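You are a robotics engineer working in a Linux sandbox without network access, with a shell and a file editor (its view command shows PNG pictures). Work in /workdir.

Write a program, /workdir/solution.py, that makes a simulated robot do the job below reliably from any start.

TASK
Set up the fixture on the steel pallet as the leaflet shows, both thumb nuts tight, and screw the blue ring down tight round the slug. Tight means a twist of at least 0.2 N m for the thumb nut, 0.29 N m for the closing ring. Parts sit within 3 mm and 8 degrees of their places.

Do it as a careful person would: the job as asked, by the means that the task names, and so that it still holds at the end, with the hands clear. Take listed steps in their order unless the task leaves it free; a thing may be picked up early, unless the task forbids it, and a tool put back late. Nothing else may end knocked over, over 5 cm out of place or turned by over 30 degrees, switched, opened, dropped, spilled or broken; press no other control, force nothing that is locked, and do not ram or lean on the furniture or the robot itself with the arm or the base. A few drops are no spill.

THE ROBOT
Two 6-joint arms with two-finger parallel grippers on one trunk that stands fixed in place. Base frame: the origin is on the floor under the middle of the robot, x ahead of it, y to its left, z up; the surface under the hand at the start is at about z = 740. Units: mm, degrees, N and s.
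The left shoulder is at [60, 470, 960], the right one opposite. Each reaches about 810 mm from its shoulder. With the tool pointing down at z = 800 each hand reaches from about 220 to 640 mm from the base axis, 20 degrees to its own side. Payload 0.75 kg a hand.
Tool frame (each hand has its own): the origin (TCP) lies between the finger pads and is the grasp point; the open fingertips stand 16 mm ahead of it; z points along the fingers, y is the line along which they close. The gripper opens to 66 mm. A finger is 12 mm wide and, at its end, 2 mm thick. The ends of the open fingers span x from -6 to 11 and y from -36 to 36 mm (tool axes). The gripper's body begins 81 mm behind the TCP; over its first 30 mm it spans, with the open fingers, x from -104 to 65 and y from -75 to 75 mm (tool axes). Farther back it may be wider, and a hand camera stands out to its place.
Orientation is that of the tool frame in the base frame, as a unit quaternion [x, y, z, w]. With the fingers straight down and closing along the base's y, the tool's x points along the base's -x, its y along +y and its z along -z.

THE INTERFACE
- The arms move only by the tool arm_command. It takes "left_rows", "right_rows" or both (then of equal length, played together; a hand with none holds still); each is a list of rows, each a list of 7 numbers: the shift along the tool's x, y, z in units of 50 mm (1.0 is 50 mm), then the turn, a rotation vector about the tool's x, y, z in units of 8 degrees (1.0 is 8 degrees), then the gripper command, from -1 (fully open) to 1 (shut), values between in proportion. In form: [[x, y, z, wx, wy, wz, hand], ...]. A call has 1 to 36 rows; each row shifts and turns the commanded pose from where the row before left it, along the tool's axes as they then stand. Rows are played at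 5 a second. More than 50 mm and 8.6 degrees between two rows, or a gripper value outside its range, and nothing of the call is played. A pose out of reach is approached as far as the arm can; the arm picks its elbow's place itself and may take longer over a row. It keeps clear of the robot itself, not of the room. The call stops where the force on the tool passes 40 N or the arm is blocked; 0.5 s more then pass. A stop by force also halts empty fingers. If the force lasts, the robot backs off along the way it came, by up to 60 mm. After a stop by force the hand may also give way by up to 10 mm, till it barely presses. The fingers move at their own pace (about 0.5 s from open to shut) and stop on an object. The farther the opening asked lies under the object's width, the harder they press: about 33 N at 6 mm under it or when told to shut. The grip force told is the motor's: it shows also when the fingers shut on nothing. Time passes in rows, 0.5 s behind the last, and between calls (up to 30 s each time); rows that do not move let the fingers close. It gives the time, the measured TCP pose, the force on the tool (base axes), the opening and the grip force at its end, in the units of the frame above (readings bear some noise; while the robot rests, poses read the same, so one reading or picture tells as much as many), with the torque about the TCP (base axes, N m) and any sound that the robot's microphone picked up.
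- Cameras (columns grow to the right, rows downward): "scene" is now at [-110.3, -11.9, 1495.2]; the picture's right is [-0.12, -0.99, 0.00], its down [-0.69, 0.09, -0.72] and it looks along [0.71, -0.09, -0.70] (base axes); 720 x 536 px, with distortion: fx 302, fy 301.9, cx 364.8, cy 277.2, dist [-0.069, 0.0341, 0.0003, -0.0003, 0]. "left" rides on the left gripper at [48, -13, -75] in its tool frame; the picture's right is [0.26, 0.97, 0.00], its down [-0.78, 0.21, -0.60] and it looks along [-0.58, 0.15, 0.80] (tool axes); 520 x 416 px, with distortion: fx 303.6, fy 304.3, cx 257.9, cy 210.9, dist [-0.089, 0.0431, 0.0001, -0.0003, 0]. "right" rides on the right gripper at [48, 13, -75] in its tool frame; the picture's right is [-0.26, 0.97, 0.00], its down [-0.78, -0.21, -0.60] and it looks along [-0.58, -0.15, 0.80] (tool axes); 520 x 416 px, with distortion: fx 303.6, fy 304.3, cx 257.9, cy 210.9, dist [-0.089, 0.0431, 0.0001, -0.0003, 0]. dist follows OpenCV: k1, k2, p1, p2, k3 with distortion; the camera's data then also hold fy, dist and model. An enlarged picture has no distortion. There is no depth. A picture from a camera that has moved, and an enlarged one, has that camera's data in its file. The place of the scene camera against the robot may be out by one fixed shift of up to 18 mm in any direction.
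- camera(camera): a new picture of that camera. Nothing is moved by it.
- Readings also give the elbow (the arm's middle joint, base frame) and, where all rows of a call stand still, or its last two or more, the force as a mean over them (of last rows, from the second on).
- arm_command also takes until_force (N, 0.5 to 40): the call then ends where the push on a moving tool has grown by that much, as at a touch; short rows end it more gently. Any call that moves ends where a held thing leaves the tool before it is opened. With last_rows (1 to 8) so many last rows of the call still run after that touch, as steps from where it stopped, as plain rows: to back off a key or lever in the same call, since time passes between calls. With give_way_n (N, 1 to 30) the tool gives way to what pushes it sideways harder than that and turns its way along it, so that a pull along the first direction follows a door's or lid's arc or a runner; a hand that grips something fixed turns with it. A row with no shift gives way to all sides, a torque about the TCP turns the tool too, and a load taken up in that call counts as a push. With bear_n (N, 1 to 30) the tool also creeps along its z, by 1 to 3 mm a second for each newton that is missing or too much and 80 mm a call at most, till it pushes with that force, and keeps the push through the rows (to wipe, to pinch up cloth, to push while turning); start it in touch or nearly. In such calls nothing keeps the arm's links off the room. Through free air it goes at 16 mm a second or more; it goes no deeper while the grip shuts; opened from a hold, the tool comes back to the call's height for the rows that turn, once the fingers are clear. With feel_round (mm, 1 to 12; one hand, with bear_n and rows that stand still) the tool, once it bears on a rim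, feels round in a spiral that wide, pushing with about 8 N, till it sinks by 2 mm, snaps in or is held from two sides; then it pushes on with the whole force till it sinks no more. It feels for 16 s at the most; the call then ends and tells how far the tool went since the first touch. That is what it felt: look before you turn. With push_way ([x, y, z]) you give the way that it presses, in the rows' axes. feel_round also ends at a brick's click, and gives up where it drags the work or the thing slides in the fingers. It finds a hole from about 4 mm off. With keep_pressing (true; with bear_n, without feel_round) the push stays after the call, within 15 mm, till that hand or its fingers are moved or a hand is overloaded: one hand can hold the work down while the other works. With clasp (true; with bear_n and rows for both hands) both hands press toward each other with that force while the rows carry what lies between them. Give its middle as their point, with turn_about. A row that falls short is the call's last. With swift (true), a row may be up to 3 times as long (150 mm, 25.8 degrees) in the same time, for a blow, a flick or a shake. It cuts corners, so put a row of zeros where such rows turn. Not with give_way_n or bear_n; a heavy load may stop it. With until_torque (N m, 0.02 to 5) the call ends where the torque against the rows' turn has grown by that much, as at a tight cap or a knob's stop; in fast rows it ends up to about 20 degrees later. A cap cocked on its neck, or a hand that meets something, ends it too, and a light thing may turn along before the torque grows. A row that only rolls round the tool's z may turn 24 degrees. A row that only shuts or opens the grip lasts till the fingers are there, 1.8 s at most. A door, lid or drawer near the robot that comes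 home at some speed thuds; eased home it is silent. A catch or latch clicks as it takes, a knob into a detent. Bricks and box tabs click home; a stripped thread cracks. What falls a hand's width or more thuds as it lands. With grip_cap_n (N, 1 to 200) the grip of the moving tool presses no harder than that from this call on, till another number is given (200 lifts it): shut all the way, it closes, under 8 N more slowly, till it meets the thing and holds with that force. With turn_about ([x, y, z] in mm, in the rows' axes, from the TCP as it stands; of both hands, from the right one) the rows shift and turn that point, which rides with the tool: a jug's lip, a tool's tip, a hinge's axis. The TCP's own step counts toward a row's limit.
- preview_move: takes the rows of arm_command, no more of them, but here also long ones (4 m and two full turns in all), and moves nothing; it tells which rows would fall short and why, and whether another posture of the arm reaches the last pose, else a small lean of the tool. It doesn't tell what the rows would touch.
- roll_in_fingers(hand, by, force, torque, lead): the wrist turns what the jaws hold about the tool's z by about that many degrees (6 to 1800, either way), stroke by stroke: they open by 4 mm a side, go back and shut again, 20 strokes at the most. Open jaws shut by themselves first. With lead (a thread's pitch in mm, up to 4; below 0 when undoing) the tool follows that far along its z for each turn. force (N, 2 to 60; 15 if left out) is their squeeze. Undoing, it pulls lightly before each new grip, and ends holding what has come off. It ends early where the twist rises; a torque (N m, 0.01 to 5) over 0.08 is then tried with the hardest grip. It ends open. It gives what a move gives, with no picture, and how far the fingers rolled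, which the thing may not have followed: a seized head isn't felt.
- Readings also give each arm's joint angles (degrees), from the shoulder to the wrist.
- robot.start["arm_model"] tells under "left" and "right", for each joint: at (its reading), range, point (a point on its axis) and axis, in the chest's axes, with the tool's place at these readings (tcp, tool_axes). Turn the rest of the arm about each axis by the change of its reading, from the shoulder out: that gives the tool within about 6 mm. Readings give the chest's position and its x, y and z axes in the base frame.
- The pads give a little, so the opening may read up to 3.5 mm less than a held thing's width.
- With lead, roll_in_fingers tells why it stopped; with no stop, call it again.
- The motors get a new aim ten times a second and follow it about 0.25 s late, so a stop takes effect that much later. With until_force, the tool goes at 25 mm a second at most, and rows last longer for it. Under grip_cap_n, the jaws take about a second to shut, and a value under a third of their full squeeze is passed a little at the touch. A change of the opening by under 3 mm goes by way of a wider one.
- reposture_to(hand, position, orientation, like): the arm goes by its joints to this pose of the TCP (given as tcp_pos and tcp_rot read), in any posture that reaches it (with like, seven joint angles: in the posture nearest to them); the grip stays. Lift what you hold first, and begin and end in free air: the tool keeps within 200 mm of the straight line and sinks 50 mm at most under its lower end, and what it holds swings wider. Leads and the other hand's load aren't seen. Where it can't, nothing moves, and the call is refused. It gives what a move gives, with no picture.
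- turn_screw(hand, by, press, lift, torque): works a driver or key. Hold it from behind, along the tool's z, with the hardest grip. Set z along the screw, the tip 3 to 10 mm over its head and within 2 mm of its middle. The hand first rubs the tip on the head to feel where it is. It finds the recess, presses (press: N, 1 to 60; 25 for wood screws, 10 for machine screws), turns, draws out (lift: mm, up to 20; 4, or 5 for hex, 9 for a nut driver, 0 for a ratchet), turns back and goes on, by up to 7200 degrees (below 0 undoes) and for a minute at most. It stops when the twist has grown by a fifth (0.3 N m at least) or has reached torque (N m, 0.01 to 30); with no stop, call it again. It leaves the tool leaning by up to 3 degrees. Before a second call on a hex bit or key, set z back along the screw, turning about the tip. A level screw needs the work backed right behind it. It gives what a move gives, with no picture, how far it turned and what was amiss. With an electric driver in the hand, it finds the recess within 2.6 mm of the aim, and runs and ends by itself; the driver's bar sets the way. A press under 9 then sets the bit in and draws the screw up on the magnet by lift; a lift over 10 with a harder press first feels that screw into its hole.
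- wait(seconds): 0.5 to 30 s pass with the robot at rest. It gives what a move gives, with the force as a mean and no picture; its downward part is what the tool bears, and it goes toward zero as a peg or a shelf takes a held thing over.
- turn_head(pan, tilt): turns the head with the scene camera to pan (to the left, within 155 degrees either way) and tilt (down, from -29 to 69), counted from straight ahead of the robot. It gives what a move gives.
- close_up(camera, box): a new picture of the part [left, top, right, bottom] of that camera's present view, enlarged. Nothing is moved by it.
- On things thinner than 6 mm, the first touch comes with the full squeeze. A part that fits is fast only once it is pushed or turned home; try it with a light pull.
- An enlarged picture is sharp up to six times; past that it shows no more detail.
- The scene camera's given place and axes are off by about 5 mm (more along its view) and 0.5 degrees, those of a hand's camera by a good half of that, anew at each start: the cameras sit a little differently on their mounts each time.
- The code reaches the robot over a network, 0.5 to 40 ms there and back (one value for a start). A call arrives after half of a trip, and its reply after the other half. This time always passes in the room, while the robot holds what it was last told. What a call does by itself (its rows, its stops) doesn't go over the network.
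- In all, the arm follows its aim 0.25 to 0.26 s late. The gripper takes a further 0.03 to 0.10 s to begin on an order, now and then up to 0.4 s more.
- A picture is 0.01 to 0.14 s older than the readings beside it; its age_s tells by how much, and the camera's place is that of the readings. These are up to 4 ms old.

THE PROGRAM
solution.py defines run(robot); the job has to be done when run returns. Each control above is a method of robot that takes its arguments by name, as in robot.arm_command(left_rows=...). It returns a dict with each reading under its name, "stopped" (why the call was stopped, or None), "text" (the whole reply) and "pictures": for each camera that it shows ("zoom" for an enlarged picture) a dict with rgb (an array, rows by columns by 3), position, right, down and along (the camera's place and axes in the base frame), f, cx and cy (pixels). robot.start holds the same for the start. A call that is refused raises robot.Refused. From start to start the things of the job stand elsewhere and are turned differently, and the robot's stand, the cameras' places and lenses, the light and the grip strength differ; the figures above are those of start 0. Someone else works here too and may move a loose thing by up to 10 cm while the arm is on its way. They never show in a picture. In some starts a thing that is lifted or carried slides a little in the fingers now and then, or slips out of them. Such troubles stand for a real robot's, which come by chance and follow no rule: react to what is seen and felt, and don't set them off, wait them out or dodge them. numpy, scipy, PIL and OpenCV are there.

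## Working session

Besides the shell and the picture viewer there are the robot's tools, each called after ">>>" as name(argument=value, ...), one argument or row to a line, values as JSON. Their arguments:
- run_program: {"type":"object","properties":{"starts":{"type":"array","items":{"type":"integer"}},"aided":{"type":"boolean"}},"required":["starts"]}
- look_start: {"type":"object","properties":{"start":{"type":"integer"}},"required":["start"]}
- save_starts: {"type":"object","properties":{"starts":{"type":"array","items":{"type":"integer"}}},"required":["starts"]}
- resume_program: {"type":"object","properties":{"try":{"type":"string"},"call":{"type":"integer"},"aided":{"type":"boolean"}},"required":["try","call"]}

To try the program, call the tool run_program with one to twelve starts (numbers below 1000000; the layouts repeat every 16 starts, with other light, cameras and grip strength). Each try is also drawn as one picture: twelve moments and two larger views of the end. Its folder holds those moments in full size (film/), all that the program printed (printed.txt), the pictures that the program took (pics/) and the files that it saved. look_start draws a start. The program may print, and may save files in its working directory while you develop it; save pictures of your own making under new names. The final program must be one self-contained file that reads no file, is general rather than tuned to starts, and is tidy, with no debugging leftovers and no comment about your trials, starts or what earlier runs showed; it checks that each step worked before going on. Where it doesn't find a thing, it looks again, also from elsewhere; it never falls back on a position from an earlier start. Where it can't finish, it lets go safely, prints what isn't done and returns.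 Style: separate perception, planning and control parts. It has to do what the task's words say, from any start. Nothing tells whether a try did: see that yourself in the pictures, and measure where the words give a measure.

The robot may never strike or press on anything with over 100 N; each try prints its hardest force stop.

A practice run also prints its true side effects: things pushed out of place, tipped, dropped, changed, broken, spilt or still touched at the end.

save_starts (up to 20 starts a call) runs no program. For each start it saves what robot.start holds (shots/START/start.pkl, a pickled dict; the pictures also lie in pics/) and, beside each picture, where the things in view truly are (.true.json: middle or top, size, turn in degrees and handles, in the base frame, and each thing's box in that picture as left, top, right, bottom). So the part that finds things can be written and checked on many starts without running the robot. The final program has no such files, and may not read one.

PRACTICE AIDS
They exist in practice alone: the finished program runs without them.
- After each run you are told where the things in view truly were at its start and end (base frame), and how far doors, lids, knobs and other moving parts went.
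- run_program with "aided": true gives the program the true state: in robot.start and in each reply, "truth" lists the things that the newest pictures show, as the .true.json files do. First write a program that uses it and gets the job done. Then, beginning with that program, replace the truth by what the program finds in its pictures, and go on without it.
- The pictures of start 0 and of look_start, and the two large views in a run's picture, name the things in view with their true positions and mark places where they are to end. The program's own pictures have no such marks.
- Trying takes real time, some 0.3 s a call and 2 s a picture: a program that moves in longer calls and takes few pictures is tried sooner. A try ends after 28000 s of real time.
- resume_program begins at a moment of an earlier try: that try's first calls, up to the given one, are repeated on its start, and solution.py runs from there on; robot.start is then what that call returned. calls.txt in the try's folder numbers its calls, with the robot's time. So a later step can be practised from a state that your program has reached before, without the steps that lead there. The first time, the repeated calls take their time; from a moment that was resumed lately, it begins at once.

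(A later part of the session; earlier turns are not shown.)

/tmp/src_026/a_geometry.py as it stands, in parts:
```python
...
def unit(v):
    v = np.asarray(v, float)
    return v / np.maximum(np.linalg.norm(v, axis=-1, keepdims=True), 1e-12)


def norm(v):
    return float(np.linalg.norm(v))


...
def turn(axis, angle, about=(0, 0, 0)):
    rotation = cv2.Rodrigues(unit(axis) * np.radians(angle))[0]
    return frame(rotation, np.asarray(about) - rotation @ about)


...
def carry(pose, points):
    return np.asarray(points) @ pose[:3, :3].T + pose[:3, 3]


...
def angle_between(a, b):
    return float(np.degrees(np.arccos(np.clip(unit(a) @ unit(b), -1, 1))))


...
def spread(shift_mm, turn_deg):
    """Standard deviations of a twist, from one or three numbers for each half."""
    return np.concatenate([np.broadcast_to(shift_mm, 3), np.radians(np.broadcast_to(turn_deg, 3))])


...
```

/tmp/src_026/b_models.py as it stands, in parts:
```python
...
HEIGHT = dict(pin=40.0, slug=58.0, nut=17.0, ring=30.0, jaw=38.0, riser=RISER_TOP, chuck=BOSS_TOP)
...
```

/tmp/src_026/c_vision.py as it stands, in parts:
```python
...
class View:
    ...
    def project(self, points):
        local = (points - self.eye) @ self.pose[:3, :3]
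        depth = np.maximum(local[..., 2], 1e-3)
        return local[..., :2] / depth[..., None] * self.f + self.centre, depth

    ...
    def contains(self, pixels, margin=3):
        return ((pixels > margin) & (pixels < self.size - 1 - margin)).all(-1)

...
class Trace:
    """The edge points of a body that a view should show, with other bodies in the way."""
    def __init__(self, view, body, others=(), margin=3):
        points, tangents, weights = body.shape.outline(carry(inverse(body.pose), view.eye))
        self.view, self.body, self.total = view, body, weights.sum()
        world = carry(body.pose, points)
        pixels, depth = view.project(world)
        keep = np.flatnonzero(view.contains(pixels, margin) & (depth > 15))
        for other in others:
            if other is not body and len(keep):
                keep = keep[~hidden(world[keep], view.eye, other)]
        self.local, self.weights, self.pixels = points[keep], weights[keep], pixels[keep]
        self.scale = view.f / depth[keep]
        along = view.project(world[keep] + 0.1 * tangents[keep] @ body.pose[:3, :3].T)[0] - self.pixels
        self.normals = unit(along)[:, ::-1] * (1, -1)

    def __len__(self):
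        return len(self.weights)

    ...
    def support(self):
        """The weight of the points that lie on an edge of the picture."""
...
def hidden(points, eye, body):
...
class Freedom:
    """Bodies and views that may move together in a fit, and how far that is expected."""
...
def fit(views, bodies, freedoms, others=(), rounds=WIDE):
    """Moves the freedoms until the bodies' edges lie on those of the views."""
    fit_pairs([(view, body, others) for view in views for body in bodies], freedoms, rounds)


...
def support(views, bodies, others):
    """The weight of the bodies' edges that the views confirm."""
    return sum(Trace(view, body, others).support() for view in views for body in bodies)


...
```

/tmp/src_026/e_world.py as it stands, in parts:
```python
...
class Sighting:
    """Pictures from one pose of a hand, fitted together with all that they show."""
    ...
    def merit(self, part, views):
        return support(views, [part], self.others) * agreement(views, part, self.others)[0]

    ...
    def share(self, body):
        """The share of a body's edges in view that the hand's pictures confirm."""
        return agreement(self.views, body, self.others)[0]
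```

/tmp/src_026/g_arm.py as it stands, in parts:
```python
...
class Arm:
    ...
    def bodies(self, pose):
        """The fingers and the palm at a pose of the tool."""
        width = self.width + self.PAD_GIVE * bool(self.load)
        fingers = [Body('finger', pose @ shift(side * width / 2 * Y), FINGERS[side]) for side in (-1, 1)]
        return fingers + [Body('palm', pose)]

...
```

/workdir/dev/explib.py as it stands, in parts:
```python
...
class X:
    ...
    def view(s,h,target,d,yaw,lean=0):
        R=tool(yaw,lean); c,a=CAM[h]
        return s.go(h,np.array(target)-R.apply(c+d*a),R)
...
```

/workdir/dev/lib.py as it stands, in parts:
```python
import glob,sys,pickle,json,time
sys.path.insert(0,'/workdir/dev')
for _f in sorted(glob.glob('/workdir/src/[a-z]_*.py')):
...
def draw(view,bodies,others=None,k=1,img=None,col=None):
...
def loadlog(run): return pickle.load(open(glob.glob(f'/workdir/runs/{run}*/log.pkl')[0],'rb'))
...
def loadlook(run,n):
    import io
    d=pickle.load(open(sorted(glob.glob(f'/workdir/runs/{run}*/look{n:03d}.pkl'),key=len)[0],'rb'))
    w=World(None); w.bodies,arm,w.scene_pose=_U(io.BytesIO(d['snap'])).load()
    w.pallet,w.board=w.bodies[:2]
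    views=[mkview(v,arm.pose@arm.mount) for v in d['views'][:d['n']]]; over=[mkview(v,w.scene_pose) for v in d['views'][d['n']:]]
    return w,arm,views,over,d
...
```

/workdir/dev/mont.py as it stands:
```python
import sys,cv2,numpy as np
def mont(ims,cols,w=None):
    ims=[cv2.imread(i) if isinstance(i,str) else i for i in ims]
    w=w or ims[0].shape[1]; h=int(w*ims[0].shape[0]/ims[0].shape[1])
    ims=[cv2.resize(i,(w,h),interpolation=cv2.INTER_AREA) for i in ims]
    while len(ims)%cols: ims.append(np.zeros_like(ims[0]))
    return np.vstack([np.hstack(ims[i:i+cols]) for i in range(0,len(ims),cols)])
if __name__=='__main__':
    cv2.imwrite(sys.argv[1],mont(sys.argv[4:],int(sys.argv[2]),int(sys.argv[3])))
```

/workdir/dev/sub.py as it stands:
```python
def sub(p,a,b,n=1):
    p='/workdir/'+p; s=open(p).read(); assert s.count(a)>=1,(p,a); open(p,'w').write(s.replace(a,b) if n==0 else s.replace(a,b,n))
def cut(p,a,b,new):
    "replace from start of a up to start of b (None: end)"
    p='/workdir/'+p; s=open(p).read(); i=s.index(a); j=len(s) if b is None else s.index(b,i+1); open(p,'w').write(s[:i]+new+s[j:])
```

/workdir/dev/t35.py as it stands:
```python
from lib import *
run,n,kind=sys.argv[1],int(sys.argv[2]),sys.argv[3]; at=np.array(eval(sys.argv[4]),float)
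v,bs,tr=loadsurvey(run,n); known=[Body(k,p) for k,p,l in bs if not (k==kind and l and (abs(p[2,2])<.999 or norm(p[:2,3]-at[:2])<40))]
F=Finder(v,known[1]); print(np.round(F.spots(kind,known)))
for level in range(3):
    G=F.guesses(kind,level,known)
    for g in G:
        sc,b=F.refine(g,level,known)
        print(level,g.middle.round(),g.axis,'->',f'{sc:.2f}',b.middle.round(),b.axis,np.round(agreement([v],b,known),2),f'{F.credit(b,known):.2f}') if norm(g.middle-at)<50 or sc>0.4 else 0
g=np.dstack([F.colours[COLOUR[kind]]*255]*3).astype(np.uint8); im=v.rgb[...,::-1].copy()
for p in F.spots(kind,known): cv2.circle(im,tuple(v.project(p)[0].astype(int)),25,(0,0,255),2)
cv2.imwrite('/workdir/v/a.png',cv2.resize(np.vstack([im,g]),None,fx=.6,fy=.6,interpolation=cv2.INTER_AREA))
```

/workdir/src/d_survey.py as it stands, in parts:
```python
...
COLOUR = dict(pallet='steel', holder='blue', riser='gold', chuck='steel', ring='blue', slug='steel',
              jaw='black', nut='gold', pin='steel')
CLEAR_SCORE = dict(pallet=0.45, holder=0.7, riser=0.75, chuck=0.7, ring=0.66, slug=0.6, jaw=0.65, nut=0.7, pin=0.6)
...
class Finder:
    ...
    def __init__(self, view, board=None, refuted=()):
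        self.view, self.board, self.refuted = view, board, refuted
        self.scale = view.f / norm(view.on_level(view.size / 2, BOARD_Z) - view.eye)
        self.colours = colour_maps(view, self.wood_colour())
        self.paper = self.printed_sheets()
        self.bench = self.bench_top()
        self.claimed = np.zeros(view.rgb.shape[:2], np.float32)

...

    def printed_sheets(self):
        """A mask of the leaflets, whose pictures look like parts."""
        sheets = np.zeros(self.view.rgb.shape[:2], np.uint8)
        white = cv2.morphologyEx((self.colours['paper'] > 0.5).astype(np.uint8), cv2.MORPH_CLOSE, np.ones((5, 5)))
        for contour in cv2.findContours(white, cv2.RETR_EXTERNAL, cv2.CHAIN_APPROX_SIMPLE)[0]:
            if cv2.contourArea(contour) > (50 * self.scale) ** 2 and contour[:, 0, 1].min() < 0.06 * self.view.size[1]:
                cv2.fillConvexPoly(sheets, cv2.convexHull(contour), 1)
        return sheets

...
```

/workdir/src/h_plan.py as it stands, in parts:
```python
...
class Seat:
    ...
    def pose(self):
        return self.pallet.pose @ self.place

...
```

View /workdir/v/a.png

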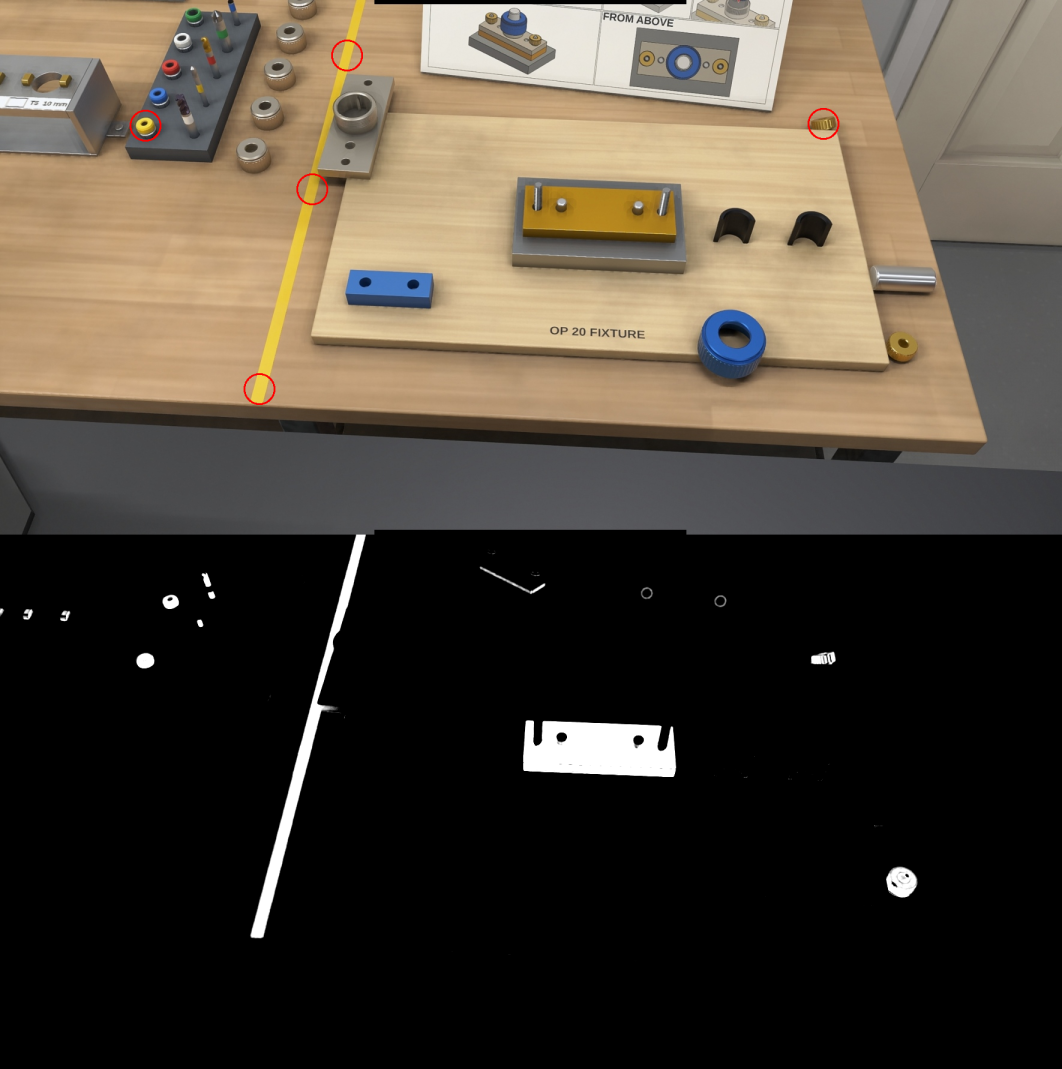

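```bash
cd /workdir; cat > /tmp/ed.py <<'E'
import sys; sys.path.insert(0,'/workdir/dev')
from sub import *
p='src/d_survey.py'
sub(p,"jaw='black', nut='gold'","jaw='black', nut='brass'")
sub(p,'''        self.paper = self.printed_sheets()
''','''        self.colours['brass'] = self.colours['gold'] * (1 - self.tape())
        self.paper = self.printed_sheets()
''')
sub(p,'''    def printed_sheets(self):''','''    def tape(self):
        """A mask of the yellow strips that are too long and too narrow for a nut."""
        gold = (self.colours['gold'] > 0.3).astype(np.uint8)
        wide = cv2.morphologyEx(gold, cv2.MORPH_OPEN, np.ones((round(17 * self.scale),) * 2))
        contours = cv2.findContours(gold & ~wide, cv2.RETR_EXTERNAL, cv2.CHAIN_APPROX_SIMPLE)[0]
        strips = [contour for contour in contours if max(cv2.minAreaRect(contour)[1]) > 50 * self.scale]
        return cv2.drawContours(np.zeros_like(gold), strips, -1, 1, cv2.FILLED) & ~wide

    def printed_sheets(self):''')
E
python3 /tmp/ed.py; cd dev; python3 t35.py 024_start18 2 nut 622,-308,751 | head -12;  (timeout 500 python3 t36.py 0 2 021_start2 021_start5 021_start13 024_start18 025_start37 027_start61 027_start62 027_start58 > /tmp/r1.txt 2>&1 & timeout 500 python3 t36.py 1 2 021_start2 021_start5 021_start13 024_start18 025_start37 027_start61 027_start62 027_start58 > /tmp/r2.txt 2>&1; wait); cat /tmp/r1.txt /tmp/r2.txt | wc -l; cat /tmp/r1.txt /tmp/r2.txt | awk 'NF>3' | sort; cat t9.py
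```

```text
[[ 609. -296.  768.]
 [ 563.  458.  768.]
 [ 658.  458.  768.]
 [ 699.  425.  768.]
 [ 625.  413.  768.]]
0 [ 603. -296.  766.] [0. 0. 1.] -> 0.34 [ 605. -295.  767.] [0. 0. 1.] [0.44 1.  ] 0.78
0 [ 602. -285.  766.] [0. 0. 1.] -> 0.25 [ 603. -285.  767.] [ 0. -0.  1.] [0.39 1.  ] 0.64
1 [ 615. -301.  760.] [0.69 0.28 0.67] -> 0.44 [ 606. -296.  770.] [0.71 0.21 0.67] [0.52 1.  ] 0.92
1 [ 617. -305.  760.] [0.69 0.28 0.67] -> 0.41 [ 607. -300.  770.] [0.71 0.24 0.66] [0.51 1.  ] 0.86
1 [ 616. -300.  760.] [0.52 0.21 0.83] -> 0.45 [ 606. -296.  770.] [0.71 0.2  0.68] [0.52 1.  ] 0.92
1 [ 619. -299.  760.] [0.74 0.   0.67] -> 0.30 [ 628. -304.  752.] [ 0.64 -0.07  0.77] [0.41 0.81] 0.95
1 [ 619. -305.  760.] [0.74 0.   0.67] -> 0.36 [ 626. -310.  752.] [0.71 0.2  0.68] [0.57 0.73] 0.88
27
021_start2 1 16s nut0.54[-19.   6.  18.]t48/46@[622.0, -308.0, 751.0]
021_start2 2 9s nut0.72[-7. -0. -0.]t0/180@[674.0, -291.0, 748.0]
021_start5 1 8s nut0.74[-1. -3. -1.]t29/47@[299.0, -103.0, 752.0]
024_start18 2 12s nut0.53[-17.   7.  18.]t47/45@[622.0, -308.0, 751.0]
025_start37 5 8s nut0.71[-2. -1. -0.]t32/46@[299.0, -103.0, 751.0]
from lib import *
N={'steel pallet':'pallet','fixture kit board':'board','dowel pin':'pin','riser plate':'riser','chuck body':'chuck','soft jaw':'jaw','slim aluminium slug':'slug','thumb nut':'nut','closing ring':'ring'}
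for s in map(int,sys.argv[1:]):
    t0=time.time(); v=stitch(survey_views(s),1500); th=[t for t in truth(s) if t['name'] in N]
    pal,board=locate_kit(v); t1=time.time()
    off=np.array([t for t in th if t['name']=='steel pallet'][0]['centre'])-pal.middle
    F=Finder(v,board); known=[pal,board]; out=[]
    for kind in ('holder','riser','chuck','ring','slug','jaw','jaw','nut','nut','pin','pin'):
        sc,b=F.find(kind,known)
        if b is None: out.append(kind+' NONE'); continue
        known.append(b)
        if kind=='holder': out.append(f'hold {sc:.2f}'); continue
        t=min([t for t in th if N[t['name']]==kind],key=lambda t:norm(t['centre']-b.middle-off))
        e=b.middle+off-t['centre']; tl=angle_between(b.axis,Z); 
        bad=norm(e)>3.5 or abs(tl-t['tilt'])>5 or sc<.55
        out.append(f"{kind} {sc:.2f}"+(f" !!{e.round(0)} tilt {tl:.0f}/{t['tilt']}" if bad else ''))
    print(s,off.round(0),f'{t1-t0:.1f}s {time.time()-t1:.1f}s',' '.join(out),flush=True)
    im=draw(v,known); im[F.paper>0]//=2; cv2.imwrite(f'/workdir/v/s{s}.png',im)
    pickle.dump((v.pose,[(b.kind,b.pose) for b in known]),open(f'/tmp/world{s}.pkl','wb'))
    T=Terrain(F,known); im=cv2.applyColorMap(((T.heights-740)*2).clip(0,255).astype(np.uint8),cv2.COLORMAP_JET)
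    for b in known:
        for c in ((b.skin[:,:2]-T.corner)/5).round().astype(int)[::1]: 
            if b.kind!='board' or 1: im[c[0],c[1]]=(90,90,90) if b.kind=='board' else (255,255,255)
    cv2.imwrite(f'/workdir/v/t{s}.png',im[::-1,::-1][10:150])
```

```bash
cd /workdir; f(){ sed -n "/CHECKPOINT $2/,/CHECKPOINT $3/p" runs/027_start$1/log.txt | grep -v -E "stroke|tighten|CALL" | cut -c1-${4:-210}; echo; }; f 52 chuck nut | head -12; f 56 riser nut | head -32; f 58 chuck nut | head -12
```

```text
CHECKPOINT chuck 104
PLAN chuck left cost 7.20 lean -55 depth 7 seat False [620.81 165.2  768.43] [0.36 0.   0.93] [472.2  230.5  788.62] [ 0.43 -0.25  0.87]
   look16 c108 t137 l d [-0.4 -0.9 -0.2 -0.   0.1  0. ] q0.84 chuck0.85 0.5s
   look17 c112 t140 l d [-0.2  0.  -0.3  0.   0.  -0. ] q0.83 chuck0.82 0.4s
   look18 c120 t150 l d [ 0.5 -0.1 -0.3 -0.  -0.   0. ] q0.82 chuck0.83 hold [-0.5  0.4  0.3 -0.  -0.5  0.1] 0.7s
PLAN chuck left cost 0.15 lean -5 depth 7 seat True [466.23 233.88 775.9 ] [ 0. -0.  1.] [436.44  53.86 794.  ] [-0. -0.  1.]
   look19 c129 t164 l d [-0.1  0.2  0.9  0.  -0.  -0.1] q0.44 chuck0.26![-6  0 -1]t0/0 1.2s
SETBACK the chuck is not where it was
SURVEY2 c137 13s pallet0.89 holder0.93 ring0.76 slug0.68 jaw0.83 nut0.79 chuck0.83 jaw0.82 nut0.75 missing []
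PLAN chuck left cost 0.20 lean -5 depth 7 seat True [472.03 234.04 775.91] [-0. -0.  1.] [436.46  53.94 794.  ] [-0. -0.  1.]
   look20 c140 t189 l d [-0.1 -0.2 -0.3 -0.  -0.   0.1] q0.83 chuck0.85 1.5s
   look21 c143 t193 l d [ 0.1  0.   0.  -0.   0.   0. ] q0.86 chuck0.87 0.4s
CHECKPOINT riser 70
PLAN riser left cost 6.54 lean -5 depth 3 seat False [382.25 176.89 760.25] [-0.    0.5   0.87] [361.86 -42.81 758.  ] [-0. -0.  1.]
   look11 c75 t101 l d [-3.1 -6.2 -3.4  1.6  0.7 -4. ] q0.87 riser0.90 1.2s
   look12 c79 t104 l d [ 0.2 -0.5  0.1 -0.2 -0.1  0.1] q0.78 riser0.89 0.4s
   look13 c88 t119 l d [-3.4  2.6 -2.1  0.3  0.6 -0.4] q0.78 riser0.89 hold [ 0.1  0.2  0.1  0.5 -0.1 -0.6] 1.5s
PLAN riser right cost 1.28 lean 0 depth 3 seat True [362.44 -44.03 764.85] [0. 0. 1.] [ 453.15 -103.15  780.  ] [-0.  0.  1.]
   look14 c98 t139 r d [-0.3  0.5 -0.1 -0.1 -0.1  0.1] q0.64 riser0.29![10 28 -1]t0/0 0.7s
SETBACK the riser is not where it was
SURVEY2 c106 14s pallet0.89 holder0.95 slug0.70 jaw0.81 nut0.79 nut0.74 riser0.97 chuck0.81 ring0.73 jaw0.72 missing []
PLAN riser right cost 0.50 lean 0 depth 3 seat True [352.5  -72.36 764.85] [0. 0. 1.] [ 452.91 -103.31  780.  ] [-0.  0.  1.]
   look15 c109 t166 r d [-0.5 -0.   0.2 -0.  -0.2 -0.1] q0.86 riser0.91 1.2s
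   look16 c112 t170 r d [ 0.1 -0.1 -0.2  0.   0.  -0. ] q0.83 riser0.93 0.3s
SETBACK the riser slipped out of the fingers
SURVEY3 c124 3s pallet0.89 holder0.95 slug0.70 jaw0.81 nut0.79 nut0.74 chuck0.81 ring0.73 jaw0.72 riser0.97 missing []
PLAN riser right cost 0.97 lean 0 depth 3 seat True [349.89 -75.94 764.85] [0. 0. 1.] [ 452.91 -103.31  780.  ] [-0.  0.  1.]
   look17 c127 t194 r d [ 0.6  1.2 -0.  -0.  -0.   0.3] q0.80 riser0.86 1.1s
   look18 c130 t197 r d [-0.1 -0.  -0.1 -0.   0.  -0. ] q0.87 riser0.89 0.4s
   look19 c138 t213 r d [ 0.2 -0.8  0.3 -0.   0.1 -0.2] q0.81 riser0.95 hold [ 0.5 -0.  -0.2 -0.2  0.1 -0.2] 1.1s
   look20 c142 t216 r d [ 0.1  0.2  0.   0.  -0.  -0. ] q0.80 pallet0.93 riser0.95 hold [-0.1 -0.   0.1  0.1 -0.   0. ] 0.9s
   enter riser miss 0.6 from 4.1 to -8.3 [-0.42 -0.25] [-0.4 -0.7 -1.1]
   sink riser 0.5 [ 0.05 -0.11] [1.1 0.7 9.7]
   look21 c151 t227 r d [ 0.1 -0.  -0.2  0.  -0.   0. ] q0.80 pallet0.90 board0.96 pin0.70 pin0.67 riser0.92 0.9s
   gauge 0.0 [ 0.19 -0.18] 0.1 0.92
CHECKPOINT chuck 151
PLAN chuck left cost 7.48 lean -55 depth 7 seat False [621.75  95.29 773.62] [ 0.36 -0.01  0.93] [ 363.68 -104.52  776.81] [ 0.18 -0.18  0.97]
   look22 c156 t240 l d [ 1.7 -3.   2.4 -0.5 -0.4 -0.1] q0.80 chuck0.82 0.7s
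   look23 c160 t244 l d [ 0.1  0.3 -0.  -0.   0.   0. ] q0.81 chuck0.80 0.5s
SETBACK the chuck is too heavy for the arm there
SURVEY4 c176 8s pallet0.89 holder0.95 jaw0.81 nut0.79 nut0.74 ring0.73 chuck0.86 slug0.71 jaw0.72 missing []
PLAN chuck left cost 4.28 lean -35 depth 7 seat False [608.66  98.21 775.91] [-0. -0.  1.] [ 361.96 -102.81  758.  ] [-0. -0.  1.]
   look24 c179 t285 l d [ 0.5 -0.1 -0.2  0.1 -0.2 -0. ] q0.83 chuck0.86 0.3s
   look25 c182 t288 l d [-0.   0.   0.1 -0.  -0.   0. ] q0.85 chuck0.86 0.2s
CHECKPOINT chuck 104
PLAN chuck left cost 0.61 lean -15 depth 7 seat True [553.29 265.22 776.02] [0. 0. 1.] [456.55  -0.45 794.  ] [-0.  0.  1.]
   look17 c107 t138 l d [-0.1  0.7 -1.7  0.2  0.1  0. ] q0.82 chuck0.89 0.5s
   look18 c110 t141 l d [ 0.  -0.2  0.2 -0.  -0.  -0.1] q0.81 chuck0.88 0.3s
SETBACK the chuck slipped out of the fingers
SURVEY2 c124 5s pallet0.93 holder0.96 slug0.73 jaw0.77 jaw0.83 nut0.77 nut0.75 chuck0.83 ring0.77 missing []
PLAN chuck left cost 0.57 lean -15 depth 7 seat True [546.76 211.06 775.91] [0. 0. 1.] [456.46  -0.42 794.  ] [-0.  0.  1.]
   look19 c127 t169 l d [-0.3  0.1  0.9  0.  -0.   0. ] q0.41 chuck0.16![52 28 -1]t0/0 0.5s
SETBACK the chuck is not where it was
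SURVEY3 c135 3s pallet0.93 holder0.96 slug0.73 jaw0.77 jaw0.83 nut0.77 nut0.75 ring0.77 chuck0.86 missing []
PLAN chuck left cost 0.57 lean -15 depth 7 seat True [494.12 183.28 775.9 ] [-0. -0.  1.] [456.47  -0.44 794.  ] [-0.  0.  1.]
   look20 c138 t184 l d [ 1.  -0.8 -0.7 -0.1 -0.1 -0.1] q0.81 chuck0.89 1.2s
```

```bash
cd /workdir; f(){ sed -n "/CHECKPOINT $2/,/CHECKPOINT $3/p" runs/027_start$1/log.txt | grep -v -E "stroke|tighten" | cut -c1-${4:-210}; echo; }; f 56 nut jaw | sed -n '/BORNE/,/SCREW/p' | head -40;  f 57 jaw slug | head -14
```

```text
BORNE a thumb nut 0.325
PLAN nut left cost 1.21 lean -20 depth 4 seat True [437.14  39.46 766.84] [-0. -0.  1.] [452.79 -41.54 806.  ] [-0.  0.  1.]
   look44 c345 t530 l d [ 0.8 -0.3  0.8 -0.2 -0.1  0. ] q0.81 nut0.80 0.5s
   look45 c348 t534 l d [ 0.1  0.  -0.2 -0.   0.  -0. ] q0.89 nut0.89 0.3s
   look46 c355 t541 l d [-1.7 -0.2  0.3  0.2  0.  -0.1] q0.84 nut0.87 hold [ 0.4  0.1 -0.3  0.   0.2 -0. ] 1.1s
   look47 c359 t544 l d [-0.2 -0.   0.2  0.   0.   0. ] q0.85 nut0.89 hold [ 0.1 -0.  -0.1  0.   0.1 -0. ] 1.1s
   enter nut miss 1.2 from 3.2 to -1.7 [ 2.19 -4.06] [ 5.2 -5.8  9.2]
   look48 c372 t559 l d [-0.1 -0.  -0.1 -0.   0.   0. ] q0.84 nut0.88 hold [ 2.3  0.1 -1.9 -0.3 14.2  0.4] 1.6s
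   look49 c376 t563 l d [ 0.8  0.  -0.   0.  -0.1  0.1] q0.80 nut0.85 hold [-0.1  0.   0.1 -0.  -0.5  0.1] 1.2s
   enter nut miss 0.6 from 2.5 to -1.4 [ 1.84 -2.69] [-2.7  3.1  7.3]
   look50 c386 t575 l d [ 0.1 -0.2  0.1 -0.  -0.  -0. ] q0.80 nut0.84 hold [ 1.8  0.1 -1.7 -0.2 11.7  0.4] 1.6s
   look51 c390 t579 l d [-0.4  0.2 -0.6  0.   0.1 -0. ] q0.75 nut0.84 hold [-0.  -0.1  0.   0.1 -0.  -0.2] 1.0s
   enter nut miss 1.0 from 4.0 to -1.6 [ 0.71 -1.51] [-3.   4.1  6.8]
   look52 c398 t588 l d [-0.1  0.  -0.3  0.   0.  -0. ] q0.75 nut0.74 hold [ 0.8  0.1 -1.1 -0.   5.8  0.1] 2.1s
SETBACK a thumb nut does not go in
   look53 c403 t598 l d [-2.3  0.7 -1.6  0.1  0.2  0.1] q0.71 nut0.73![-4 -1  0]t0/0 hold [ 0.4 -0.3 -0.6  0.  -0.  -0.1] 1.8s
SURVEY5 c416 7s pallet0.89 holder0.95 ring0.73 slug0.70 jaw0.80 jaw0.71 nut0.74 missing []
PLAN nut right cost 0.54 lean -5 depth 6.5 seat True [367.53 -45.03 766.5 ] [-0.  0.  1.] [452.56 -41.54 806.  ] [-0.  0.  1.]
   look54 c419 t626 r d [ 0.5  0.1  0.   0.  -0.1  0.1] q0.85 nut0.77 0.6s
   look55 c422 t630 r d [-0.1 -0.  -0.3  0.  -0.   0. ] q0.87 nut0.86 0.3s
   look56 c428 t637 r d [ 0.1 -0.  -0.1  0.   0.  -0.2] q0.83 nut0.89 hold [-0.4  0.   0.7  0.2 -1.3 -0. ] 1.0s
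   look57 c432 t640 r d [-0.1 -0.1  0.2 -0.  -0.  -0. ] q0.85 nut0.90 hold [ 0.  -0.   0.   0.1  0.1 -0. ] 0.9s
   enter nut miss 1.0 from 2.8 to 0.7 [2.22 2.15] [-1.8 -1.5  9.7]
   look58 c441 t650 r d [-0.   0.1  0.   0.  -0.  -0. ] q0.84 nut0.91 hold [ 0.9  0.  -0.3 -0.2  4.   0.1] 0.9s
   enter nut miss 1.7 from 2.8 to -0.9 [1.45 1.22] [-0.9 -0.4 10.2]
   look59 c462 t674 r d [ 0.1 -0.2 -0.  -0.1 -0.  -0. ] q0.87 nut0.92 hold [ 1.3 -0.1 -0.5  0.   5.6 -0. ] 0.9s
   look60 c466 t677 r d [ 0.  0. -0.  0. -0. -0.] q0.89 nut0.91 hold [-0.  -0.   0.   0.  -0.1 -0. ] 0.9s
   enter nut miss 0.3 from 3.0 to -6.2 [-0.55 -0.65] [-0.7 -1.   1.3]
   sink nut 8.5 [-0.56 -0.34] [-7.3 -8.7  2.5]
   look61 c476 t688 r d [ 0.2  0.2 -0.   0.  -0.  -0. ] q0.86 nut0.78 0.9s
   gauge 8.7 [-0.62 -0.4 ] 0.6 0.78
SCREW a thumb nut right 0 305.0
BORNE a thumb nut 0.295
CHECKPOINT jaw 577

CHECKPOINT jaw 395
PLAN jaw right cost 1.73 lean 15 depth 7 seat True [ 451.53 -214.07  777.01] [-0.  0.  1.] [450.19  -3.37 806.  ] [-0. -0.  1.]
   look45 c398 t553 r d [ 0.1 -0.9 -0.4 -0.1  0.1  0.1] q0.83 jaw0.89 0.4s
PLAN jaw right cost 1.75 lean 15 depth 7 seat True [ 450.17 -137.53  776.98] [-0.01  0.    1.  ] [450.19  -3.37 806.  ] [-0. -0.  1.]
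   look46 c402 t564 r d [ 0.5 -0.2 -0.9  0.  -0.  -0. ] q0.79 jaw0.85 0.5s
PLAN jaw right cost 14.26 lean 138 depth 3 seat False [ 451.28 -138.62  774.54] [-0.01 -0.   -1.  ] [ 411.22 -226.84  776.1 ] [ 0.51 -0.86  0.  ]
   look47 c406 t581 r d [-1.7  3.2  2.   0.7  0.2  0.4] q0.73 jaw0.80![ 2  0 -3]t180/0 0.8s
PLAN jaw right cost 1.75 lean 15 depth 7 seat True [ 452.71 -138.66  775.86] [ 0.01 -0.    1.  ] [450.19  -3.37 806.  ] [-0. -0.  1.]
   look48 c410 t594 r d [-0.9 -2.3 -2.1 -0.3  0.5 -0. ] q0.80 jaw0.82 1.7s
   look49 c413 t598 r d [-0.2  0.1 -0.1  0.   0.   0. ] q0.85 jaw0.90 0.3s
   look50 c420 t611 r d [ 0.7  0.2  2.8  0.2 -0.2 -0. ] q0.76 chuck0.82 jaw0.83 hold [-0.4 -0.3  0.4  0.  -0.2 -0.3] 1.2s
   look51 c424 t614 r d [ 0.1  0.1 -0.1  0.  -0.   0. ] q0.77 pallet0.78 riser0.00 chuck0.82 jaw0.82 hold [ 0.1  0.1 -0.  -0.1  0.1  0.1] 1.0s
   enter jaw miss 0.3 from 3.4 to -6.6 [-0.02 -0.6 ] [-2.3 -4.4 -0.2]
   sink jaw 1.7 [ 0.98 -0.35] [ 0.4 -0.1  1.1]
```

```bash
cd /workdir/dev; cat t30.py; cat > t37.py <<'E'
import os; os.environ['OPENBLAS_NUM_THREADS']='1'
from lib import *
ims=[]
for n in map(int,sys.argv[2:]):
    w,arm,views,over,d=loadlook(sys.argv[1],n); part=w.bodies[d['kw']['suspect']]
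    s=Sighting(w,arm,views,over,part); V=s.views+s.overhead
    print(n,'share',s.share(part),'merit',s.merit(part,V),[round(Trace(v,part,s.others).support()) for v in V])
    ims.append(draw(views[1],[part],s.others)); p0=part.pose
    for rise in (0,2.5):
        part.pose=p0@turn(Y,180,(HEIGHT[part.kind]/2+rise)*Z); fit(V,[part],[Freedom([part],part.middle,spread(2.5,3.0))],s.others)
        print('   flipped',s.share(part),s.merit(part,V),part.middle,[round(Trace(v,part,s.others).support()) for v in V])
    ims.append(draw(views[1],[part],s.others))
cv2.imwrite('/workdir/v/a.png',np.hstack(ims))
E
python3 t37.py 027_start57 45 46
```

```text
# replay confirm() on recorded looks of tilted suspects: t30.py [RUN n..]
from lib import *
import re
TN = {'steel pallet':'pallet','dowel pin':'pin','riser plate':'riser','chuck body':'chuck','soft jaw':'jaw','slim aluminium slug':'slug','thumb nut':'nut','closing ring':'ring'}
def one(run,n,T,showit=False):
    w,arm,views,over,d=loadlook(run,n)
    if d['kw'].get('suspect') is None: return
    part=w.bodies[d['kw']['suspect']]
    if not part.tilted: return
    off=np.array([t for _,t in T if t['name']=='steel pallet'][0]['centre'])-w.pallet.middle
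    ts=[t for k,t in T if abs(k-d['call'])<=2 and TN[t['name']]==part.kind]
    def err():
        if not ts: return ''
        t=min(ts,key=lambda t:norm(t['centre']-part.middle-off)); a=angle_between(part.axis,Z)
        return f"e{norm(part.middle+off-t['centre']):.1f} t{a:.0f}/{t['tilt']}"
    e0=err(); S=[]
    def look(arm,focus,zoom=2.2,overhead=False,suspect=None): S.append(Sighting(w,arm,views,over,suspect)); S.append(S[0].share(part)); return S[0]
    w.look=look; t=time.time()
    try: w.confirm(arm,part); r='ok'
    except Setback: r='REFUTED'
    print(run,n,part.kind,e0,f'{S[1]:.2f} ->',err(),f'{S[0].share(part):.2f}',r,f'{time.time()-t:.1f}s',flush=True)
    if showit: show(S[0])
if len(sys.argv)>2 and sys.argv[2].isdigit():
    T=loadlog(sys.argv[1])['truth']
    for n in sys.argv[2:]: one(sys.argv[1],int(n),T,True)
else:
  for d in sorted(sum((glob.glob(f'/workdir/runs/{a}*/') for a in sys.argv[1:]),[])):
    run=d.split('/')[-2]; T=loadlog(run)['truth']
    for f in sorted(glob.glob(d+'look*.pkl')):
        if pickle.load(open(f,'rb'))['kw'].get('suspect') is not None: one(run,int(f[-7:-4]),T)
45 share 0.8940413269212059 merit 82.80850504357798 [47, 46]
   flipped 0.8979440610929041 99.82037786227974 [ 450.72 -213.15  775.46] [54, 57]
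   flipped 0.8779065557334126 88.01621493248615 [ 450.64 -213.1   776.28] [50, 51]
46 share 0.8460723449672986 merit 77.59688396036142 [44, 47]
   flipped 0.8847443406562556 144.96947594947008 [ 451.28 -138.62  774.54] [76, 88]
   flipped 0.859449161012033 129.41198113582317 [ 451.24 -138.61  775.12] [70, 81]
```

View /workdir/v/a.png

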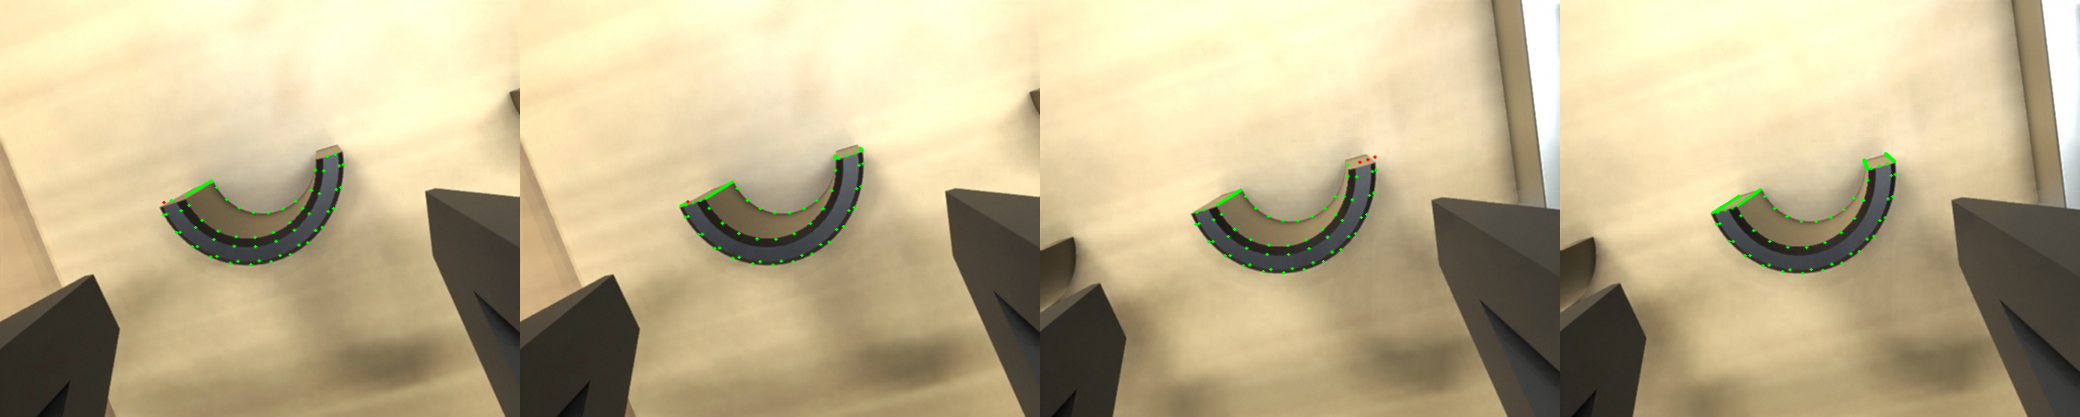

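```bash
cd /workdir/dev; cat > t38.py <<'E'
# flip decisions on recorded looks: ratio of merits (wrong way up / right way up)
import os; os.environ['OPENBLAS_NUM_THREADS']='1'
from lib import *
TN = {'steel pallet':'pallet','dowel pin':'pin','riser plate':'riser','chuck body':'chuck','soft jaw':'jaw','slim aluminium slug':'slug','thumb nut':'nut','closing ring':'ring'}
res={}
for d0 in sorted(sum((glob.glob(f'/workdir/runs/{a}*/') for a in sys.argv[1:]),[])):
    run=d0.split('/')[-2]; T=loadlog(run)['truth']
    for f in sorted(glob.glob(d0+'look*.pkl')):
        n=int(f[-7:-4]); w,arm,views,over,d=loadlook(run,n)
        sus=d['kw'].get('suspect'); part=w.bodies[sus] if sus is not None else arm.load
        if part is None or part.kind not in ('nut','jaw','ring'): continue
        off=np.array([t for _,t in T if t['name']=='steel pallet'][0]['centre'])-w.pallet.middle
        ts=[t for k,t in T if abs(k-d['call'])<=2 and TN[t['name']]==part.kind]
        if not ts: continue
        s=Sighting(w,arm,views,over,part if sus is not None else None); V=s.views+s.overhead
        t=min(ts,key=lambda t:norm(t['centre']-part.middle-off)); a=angle_between(part.axis,Z)
        if norm(t['centre']-part.middle-off)>6 or abs(t['tilt']-90)<25 or min(abs(a-t['tilt']),abs(180-a-t['tilt']))>10: continue
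        right=abs(a-t['tilt'])<=10; m0=(s.merit(part,V),s.share(part)); p0=part.pose; m1=(0,0)
        for rise in (0,2.5):
            part.pose=p0@turn(Y,180,(HEIGHT[part.kind]/2+rise)*Z); fit(V,[part],[Freedom([part],part.middle,spread(2.5,3.0))],s.others); m1=max(m1,(s.merit(part,V),s.share(part)))
        if not right: m0,m1=m1,m0
        res.setdefault((part.kind,'held' if sus is None else 'lying','inv' if t['tilt']>90 else 'up'),[]).append((round(m1[0]/m0[0],2),round(m1[1]-m0[1],2),run[2]+run[9:],n))
for k,v in sorted(res.items()): v.sort(reverse=True); print(k,len(v),'median',v[len(v)//2][:2],[(float(a),float(b),c,d) for a,b,c,d in v[:5]])
E
cp -r ../src /tmp/src_028; (timeout 280 python3 t38.py 024 027_start5 > /tmp/r1.txt 2>&1 & timeout 280 python3 t38.py 025 026 027_start6 > /tmp/r2.txt 2>&1; wait); cat /tmp/r1.txt /tmp/r2.txt
cat > /tmp/ed.py <<'E'
import sys; sys.path.insert(0,'/workdir/dev')
from sub import *
p='src/c_vision.py'
cut(p,'''        self.view, self.body, self.total = view, body, weights.sum()''','''    def __len__(self):
        return len(self.weights)''','''        world = carry(body.pose, points)
        pixels, depth = view.project(world)
        along = (view.project(world + 0.1 * tangents @ body.pose[:3, :3].T)[0] - pixels) / 0.1
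        weights = weights * (np.hypot(*along.T) * depth / view.f / 0.45).clip(0, 1)  # an edge seen end-on tells little
        keep = np.flatnonzero(view.contains(pixels, margin) & (depth > 15))
        for other in others:
            if other is not body and len(keep):
                keep = keep[~hidden(world[keep], view.eye, other)]
        self.view, self.body, self.total = view, body, weights.sum()
        self.local, self.weights, self.pixels = points[keep], weights[keep], pixels[keep]
        self.scale, self.normals = view.f / depth[keep], unit(along[keep])[:, ::-1] * (1, -1)

''')
E
python3 /tmp/ed.py; echo NEW; (timeout 280 python3 t38.py 024 027_start5 > /tmp/r1.txt 2>&1 & timeout 280 python3 t38.py 025 026 027_start6 > /tmp/r2.txt 2>&1; wait); cat /tmp/r1.txt /tmp/r2.txt
```

```text
('jaw', 'held', 'up') 35 median (np.float64(0.71), np.float64(-0.09)) [(0.84, -0.02, '427', 64), (0.82, -0.03, '427', 63), (0.82, -0.04, '758', 52), (0.81, -0.05, '425', 48), (0.8, -0.05, '758', 53)]
('jaw', 'lying', 'up') 41 median (np.float64(0.77), np.float64(-0.07)) [(1.87, 0.04, '757', 46), (1.21, 0.0, '757', 45), (1.12, 0.1, '757', 55), (1.03, 0.03, '757', 48), (0.93, 0.03, '758', 50)]
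('nut', 'held', 'inv') 1 median (np.float64(0.57), np.float64(-0.12)) [(0.57, -0.12, '427', 40)]
('nut', 'held', 'up') 46 median (np.float64(0.5), np.float64(-0.29)) [(0.72, -0.17, '752', 28), (0.67, -0.19, '752', 27), (0.65, -0.07, '756', 53), (0.65, -0.16, '756', 52), (0.65, -0.21, '425', 35)]
('nut', 'lying', 'inv') 4 median (np.float64(0.65), np.float64(-0.08)) [(1.5, 0.15, '427', 41), (0.86, 0.03, '427', 38), (0.65, -0.08, '427', 39), (0.63, -0.12, '427', 42)]
('nut', 'lying', 'up') 34 median (np.float64(0.56), np.float64(-0.24)) [(0.82, -0.11, '752', 25), (0.71, -0.15, '757', 21), (0.71, -0.17, '752', 26), (0.65, -0.2, '425', 22), (0.65, -0.21, '427', 23)]
('ring', 'held', 'up') 15 median (np.float64(0.31), np.float64(-0.4)) [(0.41, -0.32, '756', 91), (0.37, -0.35, '758', 67), (0.35, -0.31, '756', 92), (0.32, -0.35, '757', 68), (0.31, -0.34, '428', 65)]
('ring', 'lying', 'up') 20 median (np.float64(0.32), np.float64(-0.35)) [(0.67, -0.12, '418', 71), (0.6, -0.18, '756', 88), (0.56, -0.18, '428', 62), (0.5, -0.2, '756', 89), (0.5, -0.21, '756', 87)]
('jaw', 'held', 'inv') 1 median (np.float64(0.81), np.float64(-0.08)) [(0.81, -0.08, '535', 52)]
('jaw', 'held', 'up') 34 median (np.float64(0.74), np.float64(-0.09)) [(0.86, -0.03, '537', 60), (0.81, -0.05, '763', 56), (0.81, -0.08, '536', 44), (0.79, -0.06, '762', 63), (0.79, -0.07, '537', 47)]
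('jaw', 'lying', 'inv') 4 median (np.float64(0.73), np.float64(-0.18)) [(1.01, -0.01, '535', 51), (0.92, -0.09, '535', 50), (0.73, -0.18, '535', 53), (0.72, -0.18, '535', 54)]
('jaw', 'lying', 'up') 38 median (np.float64(0.76), np.float64(-0.07)) [(0.96, 0.01, '762', 52), (0.93, 0.01, '763', 53), (0.93, -0.0, '536', 41), (0.93, -0.0, '535', 40), (0.92, -0.01, '537', 45)]
('nut', 'held', 'up') 44 median (np.float64(0.47), np.float64(-0.28)) [(0.63, -0.22, '535', 34), (0.59, -0.24, '762', 24), (0.58, -0.25, '762', 23), (0.56, -0.16, '537', 39), (0.55, -0.22, '532', 38)]
('nut', 'lying', 'inv') 2 median (np.float64(0.52), np.float64(-0.17)) [(0.53, -0.17, '762', 33), (0.52, -0.17, '762', 34)]
('nut', 'lying', 'up') 40 median (np.float64(0.49), np.float64(-0.27)) [(0.75, -0.12, '535', 35), (0.74, -0.14, '537', 36), (0.73, -0.15, '639', 36), (0.64, -0.22, '537', 38), (0.63, -0.19, '763', 24)]
('ring', 'held', 'up') 6 median (np.float64(0.32), np.float64(-0.36)) [(0.37, -0.33, '763', 73), (0.37, -0.33, '763', 72), (0.32, -0.35, '639', 64), (0.32, -0.36, '639', 63), (0.29, -0.36, '762', 73)]
('ring', 'lying', 'up') 12 median (np.float64(0.3), np.float64(-0.39)) [(0.42, -0.33, '639', 59), (0.41, -0.32, '639', 61), (0.41, -0.35, '639', 62), (0.39, -0.36, '639', 60), (0.34, -0.34, '763', 70)]
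NEW
('jaw', 'held', 'up') 35 median (np.float64(0.72), np.float64(-0.11)) [(0.82, -0.03, '427', 64), (0.79, -0.05, '425', 48), (0.78, -0.05, '758', 52), (0.78, -0.1, '752', 57), (0.77, -0.06, '757', 50)]
('jaw', 'lying', 'up') 41 median (np.float64(0.76), np.float64(-0.07)) [(1.21, 0.03, '757', 46), (1.12, 0.1, '757', 55), (0.95, 0.05, '758', 50), (0.95, 0.03, '757', 48), (0.93, -0.08, '752', 56)]
('nut', 'held', 'inv') 1 median (np.float64(0.58), np.float64(-0.13)) [(0.58, -0.13, '427', 40)]
('nut', 'held', 'up') 46 median (np.float64(0.51), np.float64(-0.29)) [(0.71, -0.18, '752', 28), (0.68, -0.15, '756', 52), (0.63, -0.08, '756', 53), (0.63, -0.21, '752', 27), (0.63, -0.21, '425', 35)]
('nut', 'lying', 'inv') 4 median (np.float64(0.64), np.float64(-0.09)) [(1.44, 0.14, '427', 41), (0.8, 0.0, '427', 38), (0.64, -0.09, '427', 39), (0.61, -0.12, '427', 42)]
('nut', 'lying', 'up') 34 median (np.float64(0.56), np.float64(-0.25)) [(0.77, -0.12, '752', 25), (0.69, -0.15, '757', 21), (0.67, -0.18, '752', 26), (0.64, -0.21, '425', 22), (0.63, -0.18, '758', 26)]
('ring', 'held', 'up') 15 median (np.float64(0.29), np.float64(-0.38)) [(0.45, -0.28, '756', 91), (0.37, -0.34, '758', 67), (0.36, -0.31, '756', 92), (0.32, -0.35, '757', 68), (0.31, -0.35, '758', 71)]
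('ring', 'lying', 'up') 20 median (np.float64(0.32), np.float64(-0.35)) [(0.65, -0.13, '418', 71), (0.62, -0.15, '756', 89), (0.57, -0.17, '428', 62), (0.56, -0.19, '756', 87), (0.56, -0.2, '756', 88)]
('jaw', 'held', 'inv') 1 median (np.float64(0.82), np.float64(-0.13)) [(0.82, -0.13, '535', 52)]
('jaw', 'held', 'up') 34 median (np.float64(0.74), np.float64(-0.09)) [(0.85, -0.02, '537', 60), (0.81, -0.06, '537', 47), (0.81, -0.07, '536', 44), (0.8, -0.06, '762', 63), (0.8, -0.08, '536', 43)]
('jaw', 'lying', 'inv') 4 median (np.float64(0.72), np.float64(-0.18)) [(0.92, -0.03, '535', 51), (0.89, -0.11, '535', 50), (0.72, -0.18, '535', 53), (0.69, -0.2, '535', 54)]
('jaw', 'lying', 'up') 38 median (np.float64(0.75), np.float64(-0.08)) [(0.95, 0.0, '762', 52), (0.93, -0.0, '536', 41), (0.91, -0.01, '537', 45), (0.89, 0.01, '763', 53), (0.88, -0.03, '762', 53)]
('nut', 'held', 'up') 44 median (np.float64(0.47), np.float64(-0.27)) [(0.63, -0.22, '535', 34), (0.59, -0.17, '537', 39), (0.59, -0.24, '762', 24), (0.58, -0.25, '762', 23), (0.55, -0.22, '532', 38)]
('nut', 'lying', 'inv') 2 median (np.float64(0.52), np.float64(-0.18)) [(0.54, -0.16, '762', 34), (0.52, -0.18, '762', 33)]
('nut', 'lying', 'up') 40 median (np.float64(0.47), np.float64(-0.3)) [(0.91, -0.09, '537', 36), (0.69, -0.15, '639', 36), (0.69, -0.15, '535', 35), (0.63, -0.2, '535', 36), (0.6, -0.21, '537', 37)]
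('ring', 'held', 'up') 6 median (np.float64(0.32), np.float64(-0.36)) [(0.38, -0.32, '763', 73), (0.37, -0.32, '763', 72), (0.32, -0.35, '639', 64), (0.32, -0.36, '639', 63), (0.29, -0.36, '762', 73)]
('ring', 'lying', 'up') 12 median (np.float64(0.31), np.float64(-0.39)) [(0.42, -0.33, '639', 59), (0.41, -0.32, '639', 61), (0.41, -0.35, '639', 62), (0.4, -0.36, '639', 60), (0.34, -0.34, '763', 70)]
```

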